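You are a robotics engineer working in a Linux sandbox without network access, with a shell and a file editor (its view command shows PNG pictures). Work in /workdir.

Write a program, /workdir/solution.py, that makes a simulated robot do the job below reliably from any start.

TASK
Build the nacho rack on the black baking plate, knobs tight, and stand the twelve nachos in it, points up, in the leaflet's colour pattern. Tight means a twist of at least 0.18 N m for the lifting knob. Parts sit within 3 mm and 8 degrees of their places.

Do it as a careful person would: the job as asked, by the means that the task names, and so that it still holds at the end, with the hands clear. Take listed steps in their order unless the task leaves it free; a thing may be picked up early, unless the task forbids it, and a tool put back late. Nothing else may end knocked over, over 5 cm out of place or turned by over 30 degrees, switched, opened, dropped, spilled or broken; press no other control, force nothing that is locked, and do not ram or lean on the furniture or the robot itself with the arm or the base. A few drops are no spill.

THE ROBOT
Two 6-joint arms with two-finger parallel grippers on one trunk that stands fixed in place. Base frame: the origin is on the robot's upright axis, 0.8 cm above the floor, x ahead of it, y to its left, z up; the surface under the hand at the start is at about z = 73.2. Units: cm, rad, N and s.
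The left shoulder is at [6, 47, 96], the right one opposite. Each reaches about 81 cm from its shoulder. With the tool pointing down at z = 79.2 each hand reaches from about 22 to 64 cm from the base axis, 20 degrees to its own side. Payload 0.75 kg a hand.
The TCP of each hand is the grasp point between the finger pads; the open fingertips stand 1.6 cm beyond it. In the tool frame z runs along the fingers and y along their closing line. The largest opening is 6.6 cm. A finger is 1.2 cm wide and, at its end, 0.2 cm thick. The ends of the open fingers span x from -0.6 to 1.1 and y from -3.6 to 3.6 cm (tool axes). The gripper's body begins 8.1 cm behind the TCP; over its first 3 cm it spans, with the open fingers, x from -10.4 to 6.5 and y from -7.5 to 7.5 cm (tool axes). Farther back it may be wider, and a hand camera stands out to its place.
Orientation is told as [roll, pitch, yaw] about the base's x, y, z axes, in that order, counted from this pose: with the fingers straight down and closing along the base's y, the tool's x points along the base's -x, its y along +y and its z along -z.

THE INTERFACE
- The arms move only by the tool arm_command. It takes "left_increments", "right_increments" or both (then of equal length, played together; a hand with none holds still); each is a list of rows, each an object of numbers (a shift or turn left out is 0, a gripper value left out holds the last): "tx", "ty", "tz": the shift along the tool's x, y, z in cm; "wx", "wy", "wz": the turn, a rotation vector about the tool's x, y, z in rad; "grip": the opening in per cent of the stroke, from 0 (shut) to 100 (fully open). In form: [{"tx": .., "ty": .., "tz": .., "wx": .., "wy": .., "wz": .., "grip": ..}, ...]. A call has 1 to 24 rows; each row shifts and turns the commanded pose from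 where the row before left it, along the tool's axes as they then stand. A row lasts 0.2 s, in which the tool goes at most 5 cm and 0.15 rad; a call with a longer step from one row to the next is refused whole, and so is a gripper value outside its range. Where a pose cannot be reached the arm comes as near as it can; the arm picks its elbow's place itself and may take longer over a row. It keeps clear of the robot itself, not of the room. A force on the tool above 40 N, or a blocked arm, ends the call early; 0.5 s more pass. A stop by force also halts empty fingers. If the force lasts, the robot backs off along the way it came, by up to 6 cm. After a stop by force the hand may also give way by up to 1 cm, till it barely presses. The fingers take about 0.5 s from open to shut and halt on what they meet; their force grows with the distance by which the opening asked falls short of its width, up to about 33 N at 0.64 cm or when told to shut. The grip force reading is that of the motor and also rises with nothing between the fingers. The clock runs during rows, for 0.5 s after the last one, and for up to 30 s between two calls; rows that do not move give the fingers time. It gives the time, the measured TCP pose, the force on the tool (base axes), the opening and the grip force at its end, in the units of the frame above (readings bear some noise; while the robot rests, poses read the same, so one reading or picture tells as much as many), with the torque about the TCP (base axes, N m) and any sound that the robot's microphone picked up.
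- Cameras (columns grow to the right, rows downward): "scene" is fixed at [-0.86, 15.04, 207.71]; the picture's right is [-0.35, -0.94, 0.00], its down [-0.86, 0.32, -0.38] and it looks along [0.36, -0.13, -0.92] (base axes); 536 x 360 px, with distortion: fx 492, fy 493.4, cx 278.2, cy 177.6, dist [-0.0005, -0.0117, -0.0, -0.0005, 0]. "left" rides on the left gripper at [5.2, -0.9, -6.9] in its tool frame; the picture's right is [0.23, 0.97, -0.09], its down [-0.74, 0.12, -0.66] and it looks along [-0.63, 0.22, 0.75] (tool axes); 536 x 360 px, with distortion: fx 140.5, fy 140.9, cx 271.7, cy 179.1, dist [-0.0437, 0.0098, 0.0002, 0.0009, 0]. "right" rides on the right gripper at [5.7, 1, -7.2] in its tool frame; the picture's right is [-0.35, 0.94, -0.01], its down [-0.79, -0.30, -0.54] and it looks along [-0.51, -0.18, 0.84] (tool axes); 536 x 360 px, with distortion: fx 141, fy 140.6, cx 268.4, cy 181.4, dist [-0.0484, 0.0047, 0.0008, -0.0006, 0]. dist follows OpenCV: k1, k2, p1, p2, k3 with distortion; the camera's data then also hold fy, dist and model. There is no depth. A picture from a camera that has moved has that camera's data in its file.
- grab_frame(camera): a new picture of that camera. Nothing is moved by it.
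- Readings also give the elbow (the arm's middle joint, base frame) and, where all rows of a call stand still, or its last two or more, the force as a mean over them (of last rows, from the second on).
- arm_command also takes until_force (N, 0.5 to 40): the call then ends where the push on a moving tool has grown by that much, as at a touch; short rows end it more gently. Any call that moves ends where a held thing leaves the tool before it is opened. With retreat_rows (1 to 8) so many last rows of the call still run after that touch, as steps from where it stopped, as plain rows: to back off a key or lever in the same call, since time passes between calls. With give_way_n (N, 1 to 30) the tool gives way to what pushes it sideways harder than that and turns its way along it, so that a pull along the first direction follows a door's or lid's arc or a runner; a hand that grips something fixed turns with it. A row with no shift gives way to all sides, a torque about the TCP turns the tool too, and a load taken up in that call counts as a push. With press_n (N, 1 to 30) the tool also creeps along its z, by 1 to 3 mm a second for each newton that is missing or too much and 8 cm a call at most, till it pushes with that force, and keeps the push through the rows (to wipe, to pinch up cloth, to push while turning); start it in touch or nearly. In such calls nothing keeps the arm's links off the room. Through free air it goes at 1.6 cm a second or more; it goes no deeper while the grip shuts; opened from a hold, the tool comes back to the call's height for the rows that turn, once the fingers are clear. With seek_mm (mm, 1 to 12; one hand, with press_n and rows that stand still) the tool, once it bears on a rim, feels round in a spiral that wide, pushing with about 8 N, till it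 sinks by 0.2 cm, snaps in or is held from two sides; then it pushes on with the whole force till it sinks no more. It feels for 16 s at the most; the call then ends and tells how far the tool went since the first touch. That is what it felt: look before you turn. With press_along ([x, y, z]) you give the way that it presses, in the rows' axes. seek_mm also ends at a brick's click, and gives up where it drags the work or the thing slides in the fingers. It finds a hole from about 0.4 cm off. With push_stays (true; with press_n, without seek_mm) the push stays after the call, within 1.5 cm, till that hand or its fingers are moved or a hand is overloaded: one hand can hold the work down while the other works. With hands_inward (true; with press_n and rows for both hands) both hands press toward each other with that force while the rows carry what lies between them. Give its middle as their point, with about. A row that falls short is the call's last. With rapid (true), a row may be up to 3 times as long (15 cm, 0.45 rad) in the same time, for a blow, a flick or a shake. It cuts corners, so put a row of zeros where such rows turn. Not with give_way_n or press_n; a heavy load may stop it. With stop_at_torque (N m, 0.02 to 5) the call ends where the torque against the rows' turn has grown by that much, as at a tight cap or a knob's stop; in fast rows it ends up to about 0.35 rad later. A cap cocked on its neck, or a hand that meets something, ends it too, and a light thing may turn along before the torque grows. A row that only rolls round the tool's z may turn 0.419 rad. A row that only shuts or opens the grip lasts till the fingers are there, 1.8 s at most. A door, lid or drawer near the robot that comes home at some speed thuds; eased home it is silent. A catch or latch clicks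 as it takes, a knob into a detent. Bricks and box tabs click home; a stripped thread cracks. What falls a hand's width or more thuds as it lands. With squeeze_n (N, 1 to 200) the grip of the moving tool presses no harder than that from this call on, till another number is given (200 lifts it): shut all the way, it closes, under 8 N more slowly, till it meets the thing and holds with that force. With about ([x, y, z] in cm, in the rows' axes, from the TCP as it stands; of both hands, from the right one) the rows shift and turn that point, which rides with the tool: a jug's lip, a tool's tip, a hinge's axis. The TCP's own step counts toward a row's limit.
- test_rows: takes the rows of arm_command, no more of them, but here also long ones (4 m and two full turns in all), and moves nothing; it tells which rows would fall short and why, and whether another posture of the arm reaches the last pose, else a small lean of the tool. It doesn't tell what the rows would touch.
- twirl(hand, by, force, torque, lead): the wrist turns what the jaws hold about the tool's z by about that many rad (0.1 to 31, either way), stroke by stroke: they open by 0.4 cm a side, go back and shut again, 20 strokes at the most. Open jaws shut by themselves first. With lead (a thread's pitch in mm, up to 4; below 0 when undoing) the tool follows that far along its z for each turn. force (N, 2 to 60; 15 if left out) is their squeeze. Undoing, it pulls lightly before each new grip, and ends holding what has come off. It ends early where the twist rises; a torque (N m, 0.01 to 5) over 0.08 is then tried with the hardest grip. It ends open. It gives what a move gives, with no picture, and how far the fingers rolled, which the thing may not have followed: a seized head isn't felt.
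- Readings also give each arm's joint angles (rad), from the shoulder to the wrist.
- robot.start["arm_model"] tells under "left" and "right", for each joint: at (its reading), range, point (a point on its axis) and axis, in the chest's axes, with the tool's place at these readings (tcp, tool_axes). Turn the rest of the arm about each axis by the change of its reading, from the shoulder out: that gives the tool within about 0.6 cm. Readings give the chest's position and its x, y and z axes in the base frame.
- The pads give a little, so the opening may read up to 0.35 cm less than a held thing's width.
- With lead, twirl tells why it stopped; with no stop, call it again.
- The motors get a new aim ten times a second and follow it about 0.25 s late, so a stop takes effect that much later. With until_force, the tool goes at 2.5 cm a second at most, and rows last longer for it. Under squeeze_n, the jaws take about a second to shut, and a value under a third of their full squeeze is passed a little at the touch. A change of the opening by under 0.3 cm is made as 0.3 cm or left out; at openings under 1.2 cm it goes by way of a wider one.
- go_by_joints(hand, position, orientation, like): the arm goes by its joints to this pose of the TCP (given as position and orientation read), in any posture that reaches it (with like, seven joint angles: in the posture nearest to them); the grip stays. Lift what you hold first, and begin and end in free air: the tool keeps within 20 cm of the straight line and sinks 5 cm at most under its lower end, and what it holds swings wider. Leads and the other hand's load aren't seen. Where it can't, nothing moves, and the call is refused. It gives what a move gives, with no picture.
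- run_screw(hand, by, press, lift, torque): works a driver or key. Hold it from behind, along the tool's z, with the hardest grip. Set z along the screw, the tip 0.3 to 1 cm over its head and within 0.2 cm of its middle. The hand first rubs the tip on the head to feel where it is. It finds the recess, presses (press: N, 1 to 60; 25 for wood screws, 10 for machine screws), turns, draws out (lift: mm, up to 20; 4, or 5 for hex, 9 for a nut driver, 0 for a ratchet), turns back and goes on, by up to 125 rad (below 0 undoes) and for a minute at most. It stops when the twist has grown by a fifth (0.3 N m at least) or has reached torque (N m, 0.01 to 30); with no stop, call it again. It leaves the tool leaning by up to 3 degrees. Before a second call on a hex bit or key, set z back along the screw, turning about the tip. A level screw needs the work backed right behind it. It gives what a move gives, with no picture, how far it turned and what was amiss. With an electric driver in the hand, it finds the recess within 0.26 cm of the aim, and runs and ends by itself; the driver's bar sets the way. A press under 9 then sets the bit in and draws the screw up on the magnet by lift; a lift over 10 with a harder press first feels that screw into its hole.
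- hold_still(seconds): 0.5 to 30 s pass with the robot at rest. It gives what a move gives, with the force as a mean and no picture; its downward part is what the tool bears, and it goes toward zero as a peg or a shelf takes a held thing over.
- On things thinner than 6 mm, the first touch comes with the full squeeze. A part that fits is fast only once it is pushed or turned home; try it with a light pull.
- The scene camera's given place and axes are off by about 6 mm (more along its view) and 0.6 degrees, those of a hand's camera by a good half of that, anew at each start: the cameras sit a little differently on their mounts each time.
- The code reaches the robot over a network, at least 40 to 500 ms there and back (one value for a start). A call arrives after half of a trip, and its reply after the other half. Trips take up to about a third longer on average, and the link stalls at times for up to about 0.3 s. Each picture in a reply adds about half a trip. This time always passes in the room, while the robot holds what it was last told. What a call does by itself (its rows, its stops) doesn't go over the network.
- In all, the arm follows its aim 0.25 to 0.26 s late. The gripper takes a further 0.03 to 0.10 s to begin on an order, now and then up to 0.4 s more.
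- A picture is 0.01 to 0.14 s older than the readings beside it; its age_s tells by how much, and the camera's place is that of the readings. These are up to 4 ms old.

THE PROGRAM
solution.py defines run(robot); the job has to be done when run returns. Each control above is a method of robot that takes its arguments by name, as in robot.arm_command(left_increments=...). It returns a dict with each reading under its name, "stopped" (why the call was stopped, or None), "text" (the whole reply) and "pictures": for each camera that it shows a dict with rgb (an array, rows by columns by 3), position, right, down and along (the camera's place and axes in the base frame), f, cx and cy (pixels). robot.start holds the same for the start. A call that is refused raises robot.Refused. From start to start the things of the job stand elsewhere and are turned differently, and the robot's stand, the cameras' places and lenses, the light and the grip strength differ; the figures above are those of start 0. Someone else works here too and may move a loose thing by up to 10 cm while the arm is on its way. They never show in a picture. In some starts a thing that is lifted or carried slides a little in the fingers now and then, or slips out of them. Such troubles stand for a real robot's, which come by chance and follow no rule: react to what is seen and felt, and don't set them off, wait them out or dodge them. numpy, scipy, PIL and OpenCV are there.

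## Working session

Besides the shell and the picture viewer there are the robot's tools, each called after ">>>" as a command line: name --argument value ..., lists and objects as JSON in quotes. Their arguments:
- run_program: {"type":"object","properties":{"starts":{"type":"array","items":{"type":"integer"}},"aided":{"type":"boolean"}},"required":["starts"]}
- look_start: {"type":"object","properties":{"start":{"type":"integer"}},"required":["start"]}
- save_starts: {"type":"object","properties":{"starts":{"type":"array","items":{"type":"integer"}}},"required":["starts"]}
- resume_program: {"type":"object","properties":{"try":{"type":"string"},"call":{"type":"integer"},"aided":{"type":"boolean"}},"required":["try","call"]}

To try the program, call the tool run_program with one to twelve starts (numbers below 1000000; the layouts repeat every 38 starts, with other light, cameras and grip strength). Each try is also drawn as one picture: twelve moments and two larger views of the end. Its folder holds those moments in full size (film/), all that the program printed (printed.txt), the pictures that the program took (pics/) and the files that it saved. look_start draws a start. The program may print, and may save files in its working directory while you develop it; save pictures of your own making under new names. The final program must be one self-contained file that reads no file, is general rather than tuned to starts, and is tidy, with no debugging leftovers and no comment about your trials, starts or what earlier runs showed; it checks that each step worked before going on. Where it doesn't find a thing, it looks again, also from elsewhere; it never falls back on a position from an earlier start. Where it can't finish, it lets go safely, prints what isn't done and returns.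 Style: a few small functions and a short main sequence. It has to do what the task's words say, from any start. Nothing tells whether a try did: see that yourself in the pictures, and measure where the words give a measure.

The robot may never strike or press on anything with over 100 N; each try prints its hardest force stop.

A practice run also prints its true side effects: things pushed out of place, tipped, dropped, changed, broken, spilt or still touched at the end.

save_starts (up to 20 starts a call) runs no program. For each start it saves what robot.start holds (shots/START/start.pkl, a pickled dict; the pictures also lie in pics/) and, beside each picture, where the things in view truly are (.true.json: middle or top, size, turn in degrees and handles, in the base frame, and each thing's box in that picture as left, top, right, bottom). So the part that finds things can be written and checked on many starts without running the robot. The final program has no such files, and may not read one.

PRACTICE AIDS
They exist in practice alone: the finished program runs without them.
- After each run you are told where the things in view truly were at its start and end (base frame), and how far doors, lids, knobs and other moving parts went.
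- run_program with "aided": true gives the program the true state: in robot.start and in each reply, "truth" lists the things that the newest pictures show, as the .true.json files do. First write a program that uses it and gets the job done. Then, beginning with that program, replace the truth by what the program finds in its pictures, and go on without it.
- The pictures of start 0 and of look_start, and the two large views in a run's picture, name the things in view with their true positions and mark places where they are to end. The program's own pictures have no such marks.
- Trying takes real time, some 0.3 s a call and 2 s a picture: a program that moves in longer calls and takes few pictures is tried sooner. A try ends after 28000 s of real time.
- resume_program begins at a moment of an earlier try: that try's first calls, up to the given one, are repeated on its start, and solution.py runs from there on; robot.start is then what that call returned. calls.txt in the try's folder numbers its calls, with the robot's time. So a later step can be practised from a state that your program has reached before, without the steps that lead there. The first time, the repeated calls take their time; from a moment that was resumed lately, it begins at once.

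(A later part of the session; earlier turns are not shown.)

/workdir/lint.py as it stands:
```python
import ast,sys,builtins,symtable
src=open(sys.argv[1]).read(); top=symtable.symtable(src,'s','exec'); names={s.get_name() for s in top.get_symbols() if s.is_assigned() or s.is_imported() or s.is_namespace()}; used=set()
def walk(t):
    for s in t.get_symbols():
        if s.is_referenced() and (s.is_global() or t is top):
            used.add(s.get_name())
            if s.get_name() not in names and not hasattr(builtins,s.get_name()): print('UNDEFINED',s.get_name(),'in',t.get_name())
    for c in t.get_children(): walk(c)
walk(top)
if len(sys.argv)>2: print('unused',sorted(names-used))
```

>>> run_program --starts '[21]' --aided true

```text
start 21: the program ran to its end; ended at 10 s after 32 calls; force stops 0; side effects: none; picture: runs/014_start21/film.png
truly, at the start (base frame, cm): baking plate middle [36.3, -2.8, 75.7], turned -91.0 degrees; slotted rail middle [18.8, 10.5, 74.4], turned -87.0 degrees; slotted rail middle [20.3, -15.6, 74.4], turned -86.0 degrees; slotted rail middle [24.1, 8.3, 74.4], turned -90.0 degrees; slotted rail middle [25.7, -18.1, 74.4], turned -90.0 degrees; clamp bar middle [24.7, 33.5, 74.0], turned -102.0 degrees; clamp bar middle [31.7, -23.6, 74.0], turned -157.0 degrees; spinach nacho middle [45.1, 16.1, 76.2], turned 101.0 degrees; spinach nacho middle [36.1, 21.5, 76.2], turned -79.0 degrees; spinach nacho middle [41.3, 15.3, 76.2], turned 101.0 degrees; spinach nacho middle [38.9, -28.3, 76.2], turned 103.0 degrees; beetroot nacho middle [39.9, 22.2, 76.2], turned 101.0 degrees; beetroot nacho middle [42.7, -27.5, 76.2], turned 103.0 degrees; beetroot nacho middle [45.0, -19.8, 76.2], turned -78.0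 degrees; beetroot nacho middle [46.5, -26.6, 76.2], turned 102.0 degrees; corn nacho middle [37.4, -21.4, 76.2], turned -78.0 degrees
truly, at the end (base frame, cm): baking plate middle [36.3, -2.8, 75.7], turned -91.0 degrees; slotted rail middle [18.8, 10.5, 74.4], turned -87.0 degrees; slotted rail middle [20.3, -15.6, 74.4], turned -86.0 degrees; slotted rail middle [24.1, 8.3, 74.4], turned -90.0 degrees; slotted rail middle [25.7, -18.1, 74.4], turned -90.0 degrees; clamp bar middle [24.7, 33.5, 74.0], turned -102.0 degrees; clamp bar middle [31.7, -23.6, 74.0], turned -157.0 degrees; spinach nacho middle [45.1, 16.1, 76.2], turned 101.0 degrees; spinach nacho middle [36.1, 21.5, 76.2], turned -79.0 degrees; spinach nacho middle [41.3, 15.3, 76.2], turned 101.0 degrees; spinach nacho middle [38.9, -28.3, 76.2], turned 103.0 degrees; beetroot nacho middle [39.9, 22.2, 76.2], turned 101.0 degrees; beetroot nacho middle [42.7, -27.5, 76.2], turned 103.0 degrees; beetroot nacho middle [45.0, -19.8, 76.2], turned -78.0 degrees; beetroot nacho middle [46.5, -26.6, 76.2], turned 102.0 degrees; corn nacho middle [37.4, -21.4, 76.2], turned -78.0 degrees
{'stopped': None, 'text': "left hand would fall short: row 13, 14, 15, 16, 17, 18, 19, 20, 21, 22, 23, 24 (row 13: the arm would meet the robot's body; short by 1.3 cm and 0.0 rad; no clear posture reaches the last pose from here)", 'left hand would fall short': "row 13, 14, 15, 16, 17, 18, 19, 20, 21, 22, 23, 24 (row 13: the arm would meet the robot's body; short by 1.3 cm and 0.0 rad; no clear posture reaches the last pose from here)", 'pictures': {}}
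calls 32 t 6 cpu 0
```

```bash
cd /workdir && cut -c1-200 runs/014_start21/trace.txt
```

```text
3 t6 0 76 -90 0 0 left hand would fall short: row 13, 14, 15, 16, 17, 18, 19, 20, 21, 22, 23, 24 (row 13: the arm would meet the robot's body; short by 1.3 cm and 0.0 rad; no clear posture reaches the
4 t6 0 76 -90 0 20 left hand would fall short: row 1, 16, 17, 18, 19, 20, 21, 22, 23, 24 (row 1: joint 2 at its end (1 is at the shoulder); short by 0.8 cm and 0.017 rad; no clear posture reaches the 
5 t6 0 76 0 0 0 left hand would fall short: row 14, 15, 16, 17, 18, 19, 20, 21, 22, 23, 24 (row 14: the arm would meet the robot's body; short by 1.1 cm and 0.0 rad; no clear posture reaches the last 
6 t6 0 82 -90 0 0 left hand would fall short: row 15, 16, 17, 18, 19, 20, 21, 22, 23, 24 (row 15: the arm would meet the robot's body; short by 0.8 cm and 0.0 rad; no clear posture reaches the last po
7 t6 0 91 -20 45 0 every row is in reach
8 t6 0 94 0 0 0 every row is in reach
9 t6 15 76 -90 0 0 left hand would fall short: row 13, 14, 15, 16, 17, 18, 19, 20, 21, 22, 23, 24 (row 13: the arm would meet the robot's body; short by 1.4 cm and 0.0 rad; no clear posture reaches th
10 t6 15 76 -90 0 20 left hand would fall short: row 16, 17, 18, 19, 20, 21, 22, 23, 24 (row 16: the arm would meet the robot's body; short by 1.0 cm and 0.0 rad; no clear posture reaches the last pos
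11 t6 15 76 0 0 0 left hand would fall short: row 14, 15, 16, 17, 18, 19, 20, 21, 22, 23, 24 (row 14: the arm would meet the robot's body; short by 1.0 cm and 0.0 rad; no clear posture reaches the las
12 t6 15 82 -90 0 0 left hand would fall short: row 15, 16, 17, 18, 19, 20, 21, 22, 23, 24 (row 15: the arm would meet the robot's body; short by 0.9 cm and 0.0 rad; no clear posture reaches the last 
13 t6 15 91 -20 45 0 every row is in reach
14 t6 15 94 0 0 0 every row is in reach
15 t6 25 76 -90 0 0 left hand would fall short: row 12, 13, 14, 15, 16, 17, 18, 19, 20, 21, 22, 23, 24 (row 12: the arm would meet the robot's body; short by 0.4 cm and 0.0 rad; no clear posture reach
16 t6 25 76 -90 0 20 left hand would fall short: row 16, 17, 18, 19, 20, 21, 22, 23, 24 (row 16: the arm would meet the robot's body; short by 0.9 cm and 0.0 rad; no clear posture reaches the last pos
17 t6 25 76 0 0 0 left hand would fall short: row 14, 15, 16, 17, 18, 19, 20, 21, 22, 23, 24 (row 14: the arm would meet the robot's body; short by 1.0 cm and 0.0 rad; no clear posture reaches the las
18 t6 25 82 -90 0 0 left hand would fall short: row 15, 16, 17, 18, 19, 20, 21, 22, 23, 24 (row 15: the arm would meet the robot's body; short by 0.8 cm and 0.0 rad; no clear posture reaches the last 
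19 t6 25 91 -20 45 0 every row is in reach
20 t6 25 94 0 0 0 every row is in reach
21 t6 32 76 -90 0 0 left hand would fall short: row 12, 13, 14, 15, 16, 17, 18, 19, 20, 21, 22, 23, 24 (row 12: the arm would meet the robot's body; short by 0.4 cm and 0.0 rad; no clear posture reach
22 t6 32 76 -90 0 20 left hand would fall short: row 16, 17, 18, 19, 20, 21, 22, 23, 24 (row 16: the arm would meet the robot's body; short by 0.9 cm and 0.0 rad; no clear posture reaches the last pos
23 t6 32 76 0 0 0 left hand would fall short: row 14, 15, 16, 17, 18, 19, 20, 21, 22, 23, 24 (row 14: the arm would meet the robot's body; short by 0.9 cm and 0.0 rad; no clear posture reaches the las
24 t6 32 82 -90 0 0 left hand would fall short: row 15, 16, 17, 18, 19, 20, 21, 22, 23, 24 (row 15: the arm would meet the robot's body; short by 0.7 cm and 0.0 rad; no clear posture reaches the last 
25 t6 32 91 -20 45 0 left hand would fall short: row 23, 24 (row 23: the arm would meet the robot's body; short by 0.6 cm and 0.0 rad; no clear posture reaches the last pose from here; it does with th
26 t6 32 94 0 0 0 every row is in reach
27 t6 40 76 -90 0 0 left hand would fall short: row 12, 13, 14, 15, 16, 17, 18, 19, 20, 21, 22, 23, 24 (row 12: the arm would meet the robot's body; short by 0.4 cm and 0.0 rad; no clear posture reach
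28 t6 40 76 -90 0 20 left hand would fall short: row 16, 17, 18, 19, 20, 21, 22, 23, 24 (row 16: the arm would meet the robot's body; short by 0.9 cm and 0.0 rad; no clear posture reaches the last pos
29 t6 40 76 0 0 0 left hand would fall short: row 14, 15, 16, 17, 18, 19, 20, 21, 22, 23, 24 (row 14: the arm would meet the robot's body; short by 0.9 cm and 0.0 rad; no clear posture reaches the las
30 t6 40 82 -90 0 0 left hand would fall short: row 15, 16, 17, 18, 19, 20, 21, 22, 23, 24 (row 15: the arm would meet the robot's body; short by 0.7 cm and 0.0 rad; no clear posture reaches the last 
31 t6 40 91 -20 45 0 left hand would fall short: row 16, 17, 18, 19, 20, 21, 22, 23, 24 (row 16: the arm would meet the robot's body; short by 0.6 cm and 0.0 rad; no clear posture reaches the last pos
32 t6 40 94 0 0 0 every row is in reach
```

```bash
cd /workdir && wc -l src/*.py exp/*.py && cat build.sh ed.py
```

```text
    80 src/a_geometry.py
   145 src/b_shapes.py
   200 src/c_vision.py
   109 src/d_world.py
   145 src/e_arm.py
   108 src/f_scene.py
   128 src/g_find.py
    39 src/h_survey.py
   150 src/i_plan.py
   166 src/j_skills.py
   154 src/k_slide.py
    46 src/m_task.py
   137 exp/ba.py
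    59 exp/base.py
    14 exp/cmp.py
    29 exp/dry.py
    17 exp/err.py
    27 exp/err2.py
    34 exp/fitfinger.py
    51 exp/fitparts.py
    25 exp/fitshape.py
    14 exp/fric.py
     5 exp/mkstate.py
    32 exp/ov.py
     8 exp/plot.py
    25 exp/rect.py
    44 exp/replay.py
    42 exp/rp.py
    28 exp/t_find.py
    14 exp/t_joint.py
    27 exp/t_track.py
     5 exp/x_job.py
    28 exp/x_main.py
    31 exp/x_noise.py
     6 exp/x_res.py
     8 exp/x_spy.py
    13 exp/x_state.py
    24 exp/x_survey.py
  2217 total
#!/bin/bash
# usage: build.sh [extra file appended after the sources] ; OUT=file to write elsewhere
cd /workdir; cat src/[a-z]_*.py $@ > ${OUT:-solution.py}
python lint.py ${OUT:-solution.py} | grep -v "UNDEFINED trace"; true
def sub(f,*pairs):
    f='/workdir/'+f; s=open(f).read()
    for a,b in zip(pairs[::2],pairs[1::2]):
        if a not in s: print('NOT FOUND in',f,':',a[:70]); continue
        s=s.replace(a,b)
    open(f,'w').write(s)
def cut(f,a,b,new):
    """replace from a up to (not including) b; b=None: to the end"""
    f='/workdir/'+f; s=open(f).read(); i=s.index(a); j=len(s) if b is None else s.index(b,i+1)
    open(f,'w').write(s[:i]+new+s[j:])
```

```bash
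cd /workdir && cat src/a_geometry.py src/b_shapes.py
```

```text
"""Builds the nacho rack on the baking plate and loads it as the leaflet shows.

Edge models of the parts are matched in every picture. One Kalman filter holds the poses of
the parts together with the errors of the arms and cameras, so looking also calibrates.
Lengths are in cm, angles in rad, and poses are 4 x 4 matrices in the base frame.
"""
import itertools

import cv2
import numpy as np
from numpy.linalg import inv, norm
from scipy.optimize import linear_sum_assignment
from scipy.spatial import ConvexHull, cKDTree
from scipy.spatial.transform import Rotation

DEG = np.pi / 180


class Trouble(Exception):
    """A step did not work."""


# ---------------------------------------------------------------- poses

def shift(x=0.0, y=0.0, z=0.0):
    pose = np.eye(4)
    pose[:3, 3] = x, y, z
    return pose


def turn(x=0.0, y=0.0, z=0.0):
    pose = np.eye(4)
    pose[:3, :3] = cv2.Rodrigues(np.array([x, y, z], float))[0]
    return pose


def frame(step):
    return shift(*step[:3]) @ turn(*step[3:])


def step_of(pose):
    return np.r_[pose[:3, 3], Rotation.from_matrix(pose[:3, :3]).as_rotvec()]


def apply(pose, points):
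    return np.asarray(points) @ pose[:3, :3].T + pose[:3, 3]


def adjoint(pose):
    """Carries a small step in the pose's own axes over to the frame that the pose is given in."""
    axes = pose[:3, :3]
    matrix = np.zeros((6, 6))
    matrix[:3, :3] = matrix[3:, 3:] = axes
    matrix[:3, 3:] = np.cross(pose[:3, 3], axes.T).T
    return matrix


def yaw_of(pose):
    return np.arctan2(pose[1, 0], pose[0, 0])


def downward(x, y, z, yaw=0.0, pitch=0.0):
    """A pose of the tool with its fingers down. At yaw 0 its camera is on the side of -x; pitch lowers the camera."""
    return shift(x, y, z) @ turn(z=yaw * DEG) @ turn(y=(180 - pitch) * DEG)


def off_line(point, a, b):
    """The distance of a point from the stretch between a and b."""
    return norm(a + (b - a) * np.clip((point - a) @ (b - a) / ((b - a) @ (b - a) + 1e-9), 0, 1) - point)


def grid(*axes):
    return np.array(list(itertools.product(*axes)), float)


def spread(xy, z, tilt, yaw):
    """Standard deviations of a pose, from cm and degrees."""
    return np.array([xy, xy, z, tilt * DEG, tilt * DEG, yaw * DEG])


# ---------------------------------------------------------------- the parts, at nominal size

def box(half_x, half_y, low, high):
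    return grid((-half_x, half_x), (-half_y, half_y), (low, high))


def oblong(x, y, half_x, half_y, z):
    return np.array([[x + i * half_x, y + j * half_y, z] for i, j in ((1, 1), (-1, 1), (-1, -1), (1, -1))])


def circle(x, radius, z, count=10):
    angle = np.arange(count) * 2 * np.pi / count
    radius = radius / np.cos(np.pi / count)
    return np.c_[x + radius * np.cos(angle), radius * np.sin(angle), np.full(count, z)]


def edge(a, b, face, other, room, step):
    """Rows of point, outward way, the face's normal, the next face's normal and the room to the next edge."""
    count = max(1, round(norm(b - a) / step))
    out = np.cross(b - a, face) / norm(b - a)
    return [np.r_[a + (b - a) * (i + 0.5) / count, out, face, other, room] for i in range(count)]


def rim(corners, room, step, up=(0, 0, 1)):
    """The edges round an upper face, or round an opening in it where the corners run clockwise."""
    rows = []
    for a, b in zip(corners, np.roll(corners, -1, 0)):
        rows += edge(a, b, up, np.negative(up), room, min(step, max(norm(b - a) / 3, 0.3)))
    return rows


def outline(corners, room, step):
    """The edges of a convex body, each of which counts where it lies on the silhouette."""
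    hull, rows = ConvexHull(corners), []
    for simplex, plane, neighbours in zip(hull.simplices, hull.equations, hull.neighbors):
        for k, other in enumerate(hull.equations[neighbours]):
            if plane[:3] @ other[:3] < 0.9999:
                a, b = corners[np.delete(simplex, k)]
                if np.cross(b - a, plane[:3]) @ (corners[simplex[k]] - a) > 0:
                    a, b = b, a
                rows += edge(a, b, plane[:3], other[:3], room, step)
    return rows


def surface(corners, step):
    """Points all over a convex body, about a step apart."""
    points = []
    for a, b, c in corners[ConvexHull(corners).simplices]:
        shares = grid(*[np.linspace(0, 1, int(2 * norm(side) / step) + 2) for side in (b - a, c - a)])
        points.append(a + shares[shares.sum(1) < 1.001] @ [b - a, c - a])
    points = np.vstack([corners, *points])
    return np.vstack([corners, points[np.unique(np.round(points / step), axis=0, return_index=True)[1]]])


class Shape:
    """Convex bodies, edges to match, and the colour weights whose sum drops outward across an edge."""

    def __init__(self, name, bodies, edges=(), tint=(0, 0, 0), scales=True):
        self.name, self.bodies, self.scales = name, bodies, scales
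        self.surface = np.vstack([surface(body, 0.3 if scales else 0.6) for body in bodies])
        self.edges = np.array([np.r_[row, tint] for row in edges])
        self.planes = [np.unique(ConvexHull(body).equations.round(6), axis=0) for body in bodies]
        self.skins = [np.vstack([body, np.unique(np.array(outline(body, 1, 0.6))[:, :3].round(3), axis=0)])
                      for body in bodies]
        self.corners = np.vstack(bodies)
        self.middle = (self.corners.min(0) + self.corners.max(0)) / 2
        self.radius = norm(self.corners - self.middle, axis=1).max()

    def distance(self, points):
        """How far points lie outside the bodies, at least; below zero inside."""
        return np.min([(points @ planes[:, :3].T + planes[:, 3]).max(-1) for planes in self.planes], axis=0)


END, ROWS, COLUMNS = 9.9, (5.7, 1.9, -1.9, -5.7), (-5.9, 0.0, 5.9)
PLATE_TOP, RAIL_TOP, BAR_TOP, KNOB_TOP, NACHO_TOP = 0.7, 1.6, 0.8, 2.8, 4.4
SHORT_PIN_TOP, LONG_PIN_TOP, STUD_TOP, SLOT_DEPTH = 1.75, 3.0, 4.3, 1.2
BOARD_SLOTS = [shift(x, y, 0.5) for x, y in grid((-3.6, 3.6), (-4, 0, 4))]


def plate_shape():
    body = np.vstack([box(11.5, 7.8, 0.32, 0.62), box(11.3, 7.6, 0.03, 0.73)])
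    posts = [box(0.3, 0.3, PLATE_TOP, top) + (x, y, 0)
             for x in (-END, END) for y, top in ((ROWS[0], LONG_PIN_TOP), (0, STUD_TOP), (ROWS[3], LONG_PIN_TOP))]
    return Shape("plate", [body] + posts, outline(body, 3, 0.6), (0.6, -1.6, 0.5))


def strip_shape(name, half, top, holes, slots, tint):
    body = box(half, 0.9, 0, top)
    edges = rim(oblong(0, 0, half, 0.9, top), 0.6, 0.6)
    for x, radius in holes:
        edges += rim(circle(x, radius, top)[::-1], radius, 1)
    for x in slots:
        edges += rim(oblong(x, 0, 2.7, 0.31, top)[::-1], 0.3, 0.9)
    return Shape(name, [body], edges, tint)


def knob_shape():
    head = np.vstack([circle(0, radius, z, 16) for radius, z in ((1.26, 1.6), (1.26, 2.62), (1.08, KNOB_TOP))])
    stem = np.vstack([circle(0, 0.645, z, 12) for z in (0, 1.6)])
    return Shape("knob", [head, stem], outline(head, 1, 0.3) + outline(stem, 1, 0.3), (0.45, -1, 0))


def board_shape():
    body = box(7.5, 6, 0, 1.5)
    return Shape("board", [body], rim(oblong(0, 0, 7.5, 6, 1.5), 2, 0.6), (1, -0.4, -0.3))


def nacho_shape(name, tint):
    body = np.vstack([box(half, 0.11, z, z) for half, z in ((2.43, 0), (2.53, 0.17), (0.1, NACHO_TOP))])[::2]
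    return Shape(name, [body], outline(body, 1, 0.2), tint)


def finger_shape(side):
    tip, middle, knuckle, root = (grid(x, side * np.array(y), [z]) for x, y, z in (
        ((-0.15, 0.83), (0, 0.17), 1.53), ((-1.24, 1.44), (0.3, 1.52), -1.5),
        ((-2.6, 3.3), (0.4, 2.9), -4.4), ((-3.7, 3.3), (0.5, 4.0), -8.1)))
    end = np.vstack([tip, middle])
    edges = [row for row in outline(end, 1, 0.15) if row[2] > -1.45]
    return Shape("finger", [end, np.vstack([middle, knuckle, root])], edges, (0, -1, 0), scales=False)


PLATE, KNOB, BOARD = plate_shape(), knob_shape(), board_shape()
RAIL = strip_shape("rail", 10.8, RAIL_TOP, ((-END, 0.29), (END, 0.29)), COLUMNS, (0.5, -0.1, 0.3))
BAR = strip_shape("bar", 6.8, BAR_TOP, ((ROWS[3], 0.29), (0, 0.34), (ROWS[0], 0.29)), (), (0.6, -0.5, 0.6))
NACHOS = (nacho_shape("red nacho", (0.45, -1, 0)), nacho_shape("green nacho", (-0.5, 0.9, -1.1)),
          nacho_shape("yellow nacho", (-0.35, 1, -1.3)))
FINGERS = {side: finger_shape(side) for side in (1, -1)}
PALM = Shape("palm", [box(3.4, 6, -20, -8.1)], scales=False)
HAND_ROOM = np.vstack([surface(body, 0.9) for body in (
    box(4.2, 8, -20, -7.5), box(9, 3.3, -12, -7.4) - (2, 0, 0), box(2, 3, -12, -5.8) + (5.5, 0, 0))])

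# The middle and the width of each colour, as the logarithms of red / green, blue / green and brightness.
TABLE_COLOUR = (-0.23, -0.22, 0), (0.06, 0.07, 0.7)
COLOURS = {
    PLATE: ((-0.11, -0.08, -0.6), (0.1, 0.12, 0.38)),
    BOARD: ((0.11, -0.43, 0.08), (0.14, 0.2, 0.45)),
    RAIL: ((-0.1, -0.13, 0.38), (0.1, 0.12, 0.35)),
    BAR: ((-0.11, -0.09, 0.3), (0.095, 0.11, 0.55)),
    KNOB: ((0.78, -0.3, 0.15), (0.3, 0.4, 0.5)),
    NACHOS[0]: ((0.6, -0.1, -0.35), (0.27, 0.28, 0.5)),
    NACHOS[1]: ((-0.23, -0.69, -0.35), (0.13, 0.25, 0.6)),
    NACHOS[2]: ((0.08, -0.74, -0.1), (0.12, 0.17, 0.6)),
}
```

```bash
cd /workdir && cat src/c_vision.py src/d_world.py
```

```text
# ---------------------------------------------------------------- pictures

def camera_pose(picture):
    pose = shift(*picture["position"])
    u, _, v = np.linalg.svd(np.stack([picture["right"], picture["down"], picture["along"]], 1))
    pose[:3, :3] = u @ v
    return pose


class View:
    """A picture of a hand's camera, with the stance of its arm and the matches made in it."""

    def __init__(self, arm, picture):
        self.arm, self.picture, self.matches = arm, picture, {}
        self.rgb = cv2.GaussianBlur(np.float32(picture["rgb"]), (0, 0), 0.6)
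        self.size = np.array(self.rgb.shape[1::-1])
        self.pose = camera_pose(picture)
        self.stance = self.pose @ inv(arm.mount), arm.width

    def enter(self):
        """Puts the arm as it stood for this picture."""
        self.arm.stand(*self.stance)
        self.pose = self.arm.camera.pose

    def project(self, points):
        """Pixels of points in the camera's frame; those outside the lens' field go far off."""
        lens = self.picture
        k1, k2, p1, p2, k3 = lens["dist"]
        depth = np.maximum(points[..., 2], 1e-3)
        x, y = points[..., 0] / depth, points[..., 1] / depth
        r = x * x + y * y
        gain = 1 + r * (k1 + r * (k2 + r * k3))
        u = lens["f"] * (x * gain + 2 * p1 * x * y + p2 * (r + 2 * x * x)) + lens["cx"]
        v = lens["fy"] * (y * gain + p1 * (r + 2 * y * y) + 2 * p2 * x * y) + lens["cy"]
        sound = (r < 6) & (1 + r * (3 * k1 + r * (5 * k2 + 7 * r * k3)) > 0.3)
        return np.where(sound[..., None], np.stack([u, v], -1), -1000.0)

    def pixels(self, points):
        return self.project(apply(inv(self.pose), points))

    def cover(self, nodes, above=0):
        """A mask of the pixels that the nodes' bodies cover, as far as they are above a height."""
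        mask = np.zeros(self.size[::-1], np.uint8)
        for node in nodes:
            for skin in node.shape.skins:
                points = apply(node.pose, skin * node.size)
                pixels = self.pixels(points[points[:, 2] > above])
                pixels = np.int32(pixels[pixels[:, 0] > -1000] + 0.5)
                if len(pixels):
                    cv2.fillConvexPoly(mask, cv2.convexHull(pixels), 1)
        return cv2.dilate(mask, np.ones((3, 3)))

    def shows(self, pixels, cover):
        u, v = np.moveaxis(np.int32(pixels + 0.5).clip(0, self.size - 1), -1, 0)
        return self.within(pixels) & (cover[v, u] == 0)

    def within(self, pixels, border=3):
        return ((pixels >= border) & (pixels < self.size - 1 - border)).all(-1)

    def sample(self, pixels):
        colours = cv2.remap(self.rgb, np.float32(pixels), None, cv2.INTER_LINEAR, borderMode=cv2.BORDER_REPLICATE)
        return colours * self.arm.gain

    def hues(self, pixels):
        red, green, blue = np.moveaxis(np.log(self.sample(pixels) + 0.03), -1, 0)
        return red - green, blue - green, np.maximum(np.maximum(red, green), blue)


def likeness(hues, colour):
    return 1 / (1 + sum(((value - mean) / width) ** 2 for value, mean, width in zip(hues, *colour)) ** 3)


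def crossed(planes, eye, points):
    """Which of the lines from the eye to the points pass through a convex body."""
    start = planes[:, :3] @ eye + planes[:, 3]
    rate = (points - eye) @ planes[:, :3].T
    at = -start / np.where(abs(rate) < 1e-9, 1e-9, rate)
    enter = np.where(rate <= -1e-9, at, 0).max(1)
    leave = np.where(rate > -1e-9, at, 1).min(1)
    return np.maximum(enter, 0) < np.minimum(leave, 1)


class Match:
    """Fits a shape's edges to a view, near a pose and within that pose's covariance.

    The result is a step in the shape's own axes, followed by a change of scale.
    """
    ACROSS = np.arange(-3.5, 3.6, 0.5)
    STIFF = np.diag((1, 1, 1, 1e6, 1e6, 1e6, 1e6))

    def __init__(self, view, node, covariance, hidden):
        self.view, self.edges, self.start, self.scale, self.hidden = view, node.edges, node.pose, node.size, hidden
        self.step, self.bloom, self.quality, self.count, self.doubt = np.zeros(7), 0.0, 0.0, 0, 0.0
        self.covariance = covariance + 1e-10 * np.eye(7)
        self.prior = inv(self.covariance)
        if self.choose_edges():
            self.search(1.0)
            self.search(0.25)
        for width in (1.2, 0.7, 0.45):
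            if (width < 1 or self.choose_edges()) and self.count:
                self.refine(width)

    @property
    def pose(self):
        return self.start @ frame(self.step[:6])

    @property
    def sound(self):
        """The wider the search was, the more it takes to trust its result."""
        quality, share = (np.interp(self.doubt, (1, 8), bounds) for bounds in ((0.45, 0.75), (0.1, 0.4)))
        return self.quality > quality and (self.share > share or self.count > 60)

    def evidence(self, covariance):
        """The log likelihood of the edges found, had the pose this covariance."""
        widened = np.eye(7) + self.information @ covariance
        return (self.pull @ covariance @ np.linalg.solve(widened, self.pull) - np.linalg.slogdet(widened)[1]) / 2

    def choose_edges(self):
        rows = self.edges
        sight = (inv(self.pose) @ self.view.pose)[:3, 3] - rows[:, :3] * self.scale
        self.rows = rows[((sight * rows[:, 6:9]).sum(1) > 0) & ((sight * rows[:, 9:12]).sum(1) < 0)]
        pixels, _, _, room = self.lay_out()
        inside = self.view.within(pixels)
        self.rows = self.rows[inside & (room > 1.2)]
        self.rows = self.rows[~self.hidden(apply(self.pose, self.rows[:, :3] * self.scale))]
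        self.share = len(self.rows) / max(1, (~inside | (room > 1.2)).sum())
        self.count = len(self.rows) if len(self.rows) >= 8 else 0
        return self.count

    def lay_out(self):
        """The edges' pixels, their outward normals, how a step moves them and their room in pixels."""
        rows, size, project = self.rows, self.scale + self.step[6], self.view.project
        seen = inv(self.view.pose) @ self.pose
        points = apply(seen, rows[:, :3] * size)
        pixels = project(points)
        rate = (project(points[:, None] + 1e-3 * seen[:3, :3].T) - pixels[:, None]) * 1e3
        along = np.einsum("nij,ni->nj", rate, np.cross(rows[:, 6:9], rows[:, 3:6]))
        normal = along[:, ::-1] * (-1, 1) / (norm(along, axis=1)[:, None] + 1e-9)
        slope = np.einsum("nij,nj->ni", rate, normal)
        moves = np.c_[slope, np.cross(rows[:, :3] * size, slope), (rows[:, :3] * slope).sum(1)]
        is_rim = (rows[:, 6:9] * rows[:, 9:12]).sum(1) < -0.999
        room = rows[:, 12] * np.where(is_rim, abs((slope * rows[:, 3:6]).sum(1)), norm(slope, axis=1))
        return pixels, normal, moves, room

    def drops(self, pixels, normal, across):
        """How much the shape's colour falls off at distances across each edge."""
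        line = pixels[:, None] + across[:, None] * normal[:, None]
        side = (normal[:, ::-1] * (-1, 1))[:, None]
        level = np.einsum("nij,nj->ni", sum(self.view.sample(line + k * side) for k in (-1, 0, 1)), self.rows[:, 13:]) / 3
        return -np.gradient(level, across, axis=1)

    def search(self, share):
        """Looks through a wide uncertainty with ever narrower clouds of trial steps."""
        pixels, normal, moves, _ = self.lay_out()
        cloud = self.covariance * share ** 2
        doubt = np.percentile(np.sqrt(((moves @ cloud) * moves).sum(1)), 90)
        self.doubt = max(self.doubt, doubt)
        if doubt < 0.8:
            return
        span = int(min(3 * doubt + 4, 70))
        score = np.tanh(self.drops(pixels, normal, np.arange(-span, span + 1.0)) / 0.1).clip(0) ** 2
        chance, mean, weight = np.random.default_rng(0), np.zeros(7), self.worth(moves)
        starts = np.arange(len(score)) * score.shape[1]
        for blur in np.geomspace(max(doubt / 4, 1.0), 0.8, 4 if doubt < 3 else 9):
            soft = cv2.GaussianBlur(score, (2 * int(3 * blur) + 1, 1), blur).ravel() * np.sqrt(blur)
            steps = mean + chance.standard_normal((500, 7)) @ np.linalg.cholesky(cloud).T
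            at = np.int32(steps @ moves.T + span + 0.5).clip(0, 2 * span)
            whole = steps + self.step
            worth = 60 * soft[starts + at] @ weight - 0.5 * ((whole @ self.prior) * whole).sum(1)
            best = steps[np.argsort(-worth)[:40]]
            mean, cloud = best[:10].mean(0), 0.8 * np.cov(best.T) + 0.2 * cloud
        self.step += mean

    def worth(self, moves):
        """Weights that favour the few edges which alone fix a direction, such as a rail's ends."""
        leverage = ((moves @ inv(moves.T @ moves + self.STIFF)) * moves).sum(1) ** 0.6
        return leverage / leverage.sum()

    def refine(self, width):
        pixels, normal, moves, _ = self.lay_out()
        drop = self.drops(pixels, normal, self.ACROSS)
        before, here, after = drop[:, :-2], drop[:, 1:-1], drop[:, 2:]
        peaks = here * (here >= before) * (here > after) * np.exp(-0.5 * (self.ACROSS[1:-1] / (2.5 * width)) ** 2)
        at = np.arange(len(drop)), peaks.argmax(1)
        bend = np.maximum(2 * here[at] - before[at] - after[at], 1e-6)
        offset = self.ACROSS[1:-1][at[1]] + 0.25 * (after[at] - before[at]) / bend
        clear = ((here[at] * (peaks[at] > 0) - 0.025) / 0.035).clip(0, 1)
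        aim = offset + moves @ self.step
        for _ in range(3):
            weight = clear / (1 + ((aim - moves @ self.step - self.bloom) / width) ** 2) ** 2
            weight = weight / (0.3 ** 2 * (1 + weight.sum() / 40))
            common = weight / (weight.sum() + 1 / 0.25 ** 2)
            lever = (moves - common @ moves).T * weight
            self.information, self.pull = lever @ moves, lever @ aim
            self.step = np.linalg.solve(self.information + self.prior, self.pull)
            self.bloom = np.clip(common @ (aim - moves @ self.step), -0.5, 0.7)
        self.fits = clear * (abs(aim - moves @ self.step - self.bloom) < 0.8)
        self.quality = self.fits @ self.worth(moves)


# ---------------------------------------------------------------- the filter

class Node:
    """A frame whose place on its parent is estimated, with or without a shape."""

    def __init__(self, world, parent, local, doubt, shape=None):
        self.world, self.shape, self.joint = world, shape, np.eye(4)
        self.span = world.free_spans.pop()
        self.put(parent, local, doubt)

    @property
    def pose(self):
        return (self.parent.pose if self.parent else np.eye(4)) @ self.joint @ self.local

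    @property
    def size(self):
        return self.world.scale if self.shape.scales else 1.0

    @property
    def middle(self):
        return apply(self.pose, self.shape.middle * self.size)

    @property
    def points(self):
        return apply(self.pose, self.shape.surface * self.size)

    @property
    def edges(self):
        """Its own edges and those of the parts that are fitted on it."""
        rows = [self.shape.edges]
        for part in self.world.nodes:
            if part.fitted and part.parent is self:
                rows.append(part.shape.edges.copy())
                rows[-1][:, :12] = (part.shape.edges[:, :12].reshape(-1, 3) @ part.local[:3, :3].T).reshape(-1, 12)
                rows[-1][:, :3] += part.local[:3, 3] / self.size
        return np.vstack(rows)

    @property
    def held(self):
        return self.parent.shape is PALM

    def distance(self, points):
        return self.shape.distance(apply(inv(self.pose), points) / self.size) * self.size

    def lever(self, at):
        """How the filter's state moves this frame, as a step of the pose `at` fixed to it."""
        rows = self.parent.lever(at) if self.parent else np.zeros((6, len(self.world.covariance)))
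        rows[:, self.span] = adjoint(inv(at) @ self.pose)
        return rows

    def put(self, parent, local, doubt):
        """Forgets where the frame was, and sets it on a parent."""
        self.parent, self.local, self.fitted = parent, local, False
        self.fade(np.zeros(6), doubt)

    def fade(self, kept, doubt):
        """Keeps a share of each error and adds a fresh doubt."""
        covariance = self.world.covariance
        covariance[self.span] *= np.asarray(kept)[:, None]
        covariance[:, self.span] *= kept
        self.loosen(np.diag(np.square(doubt)))

    def loosen(self, covariance):
        self.world.covariance[self.span, self.span] += covariance


class Filter:
    """The joint estimate of all frames, with the parts' common scale as its last entry."""
    ROOM = 56

    def __init__(self):
        self.nodes, self.scale = [], 1.0
        self.free_spans = [slice(6 * k, 6 * k + 6) for k in range(self.ROOM)]
        self.covariance = np.diag(np.r_[np.zeros(6 * self.ROOM), 0.05 ** 2])

    def add(self, parent, local, doubt, shape=None):
        self.nodes.append(Node(self, parent, local, doubt, shape))
        return self.nodes[-1]

    def remove(self, node):
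        self.nodes.remove(node)
        self.free_spans.append(node.span)

    def save(self):
        return self.scale, self.covariance.copy(), {node: node.local for node in self.nodes}

    def restore(self, saved):
        self.scale, self.covariance, places = saved
        for node, local in places.items():
            node.local = local

    def relation(self, node, other):
        """How the state moves a node against another and changes its size, and the covariance of both."""
        pose = node.pose
        rows = np.vstack([node.lever(pose) - other.lever(pose), np.zeros(len(self.covariance))])
        rows[6, -1] = node.shape.scales
        return rows, rows @ self.covariance @ rows.T

    def update(self, rows, information, pull):
        cross = self.covariance @ rows.T
        gain = cross @ inv(np.eye(len(rows)) + information @ rows @ cross)
        self.covariance -= gain @ information @ cross.T
        self.covariance += (self.covariance.T - self.covariance) / 2
        change = gain @ pull
        self.scale += change[-1]
        for node in self.nodes:
            node.local = node.local @ frame(change[node.span])
```

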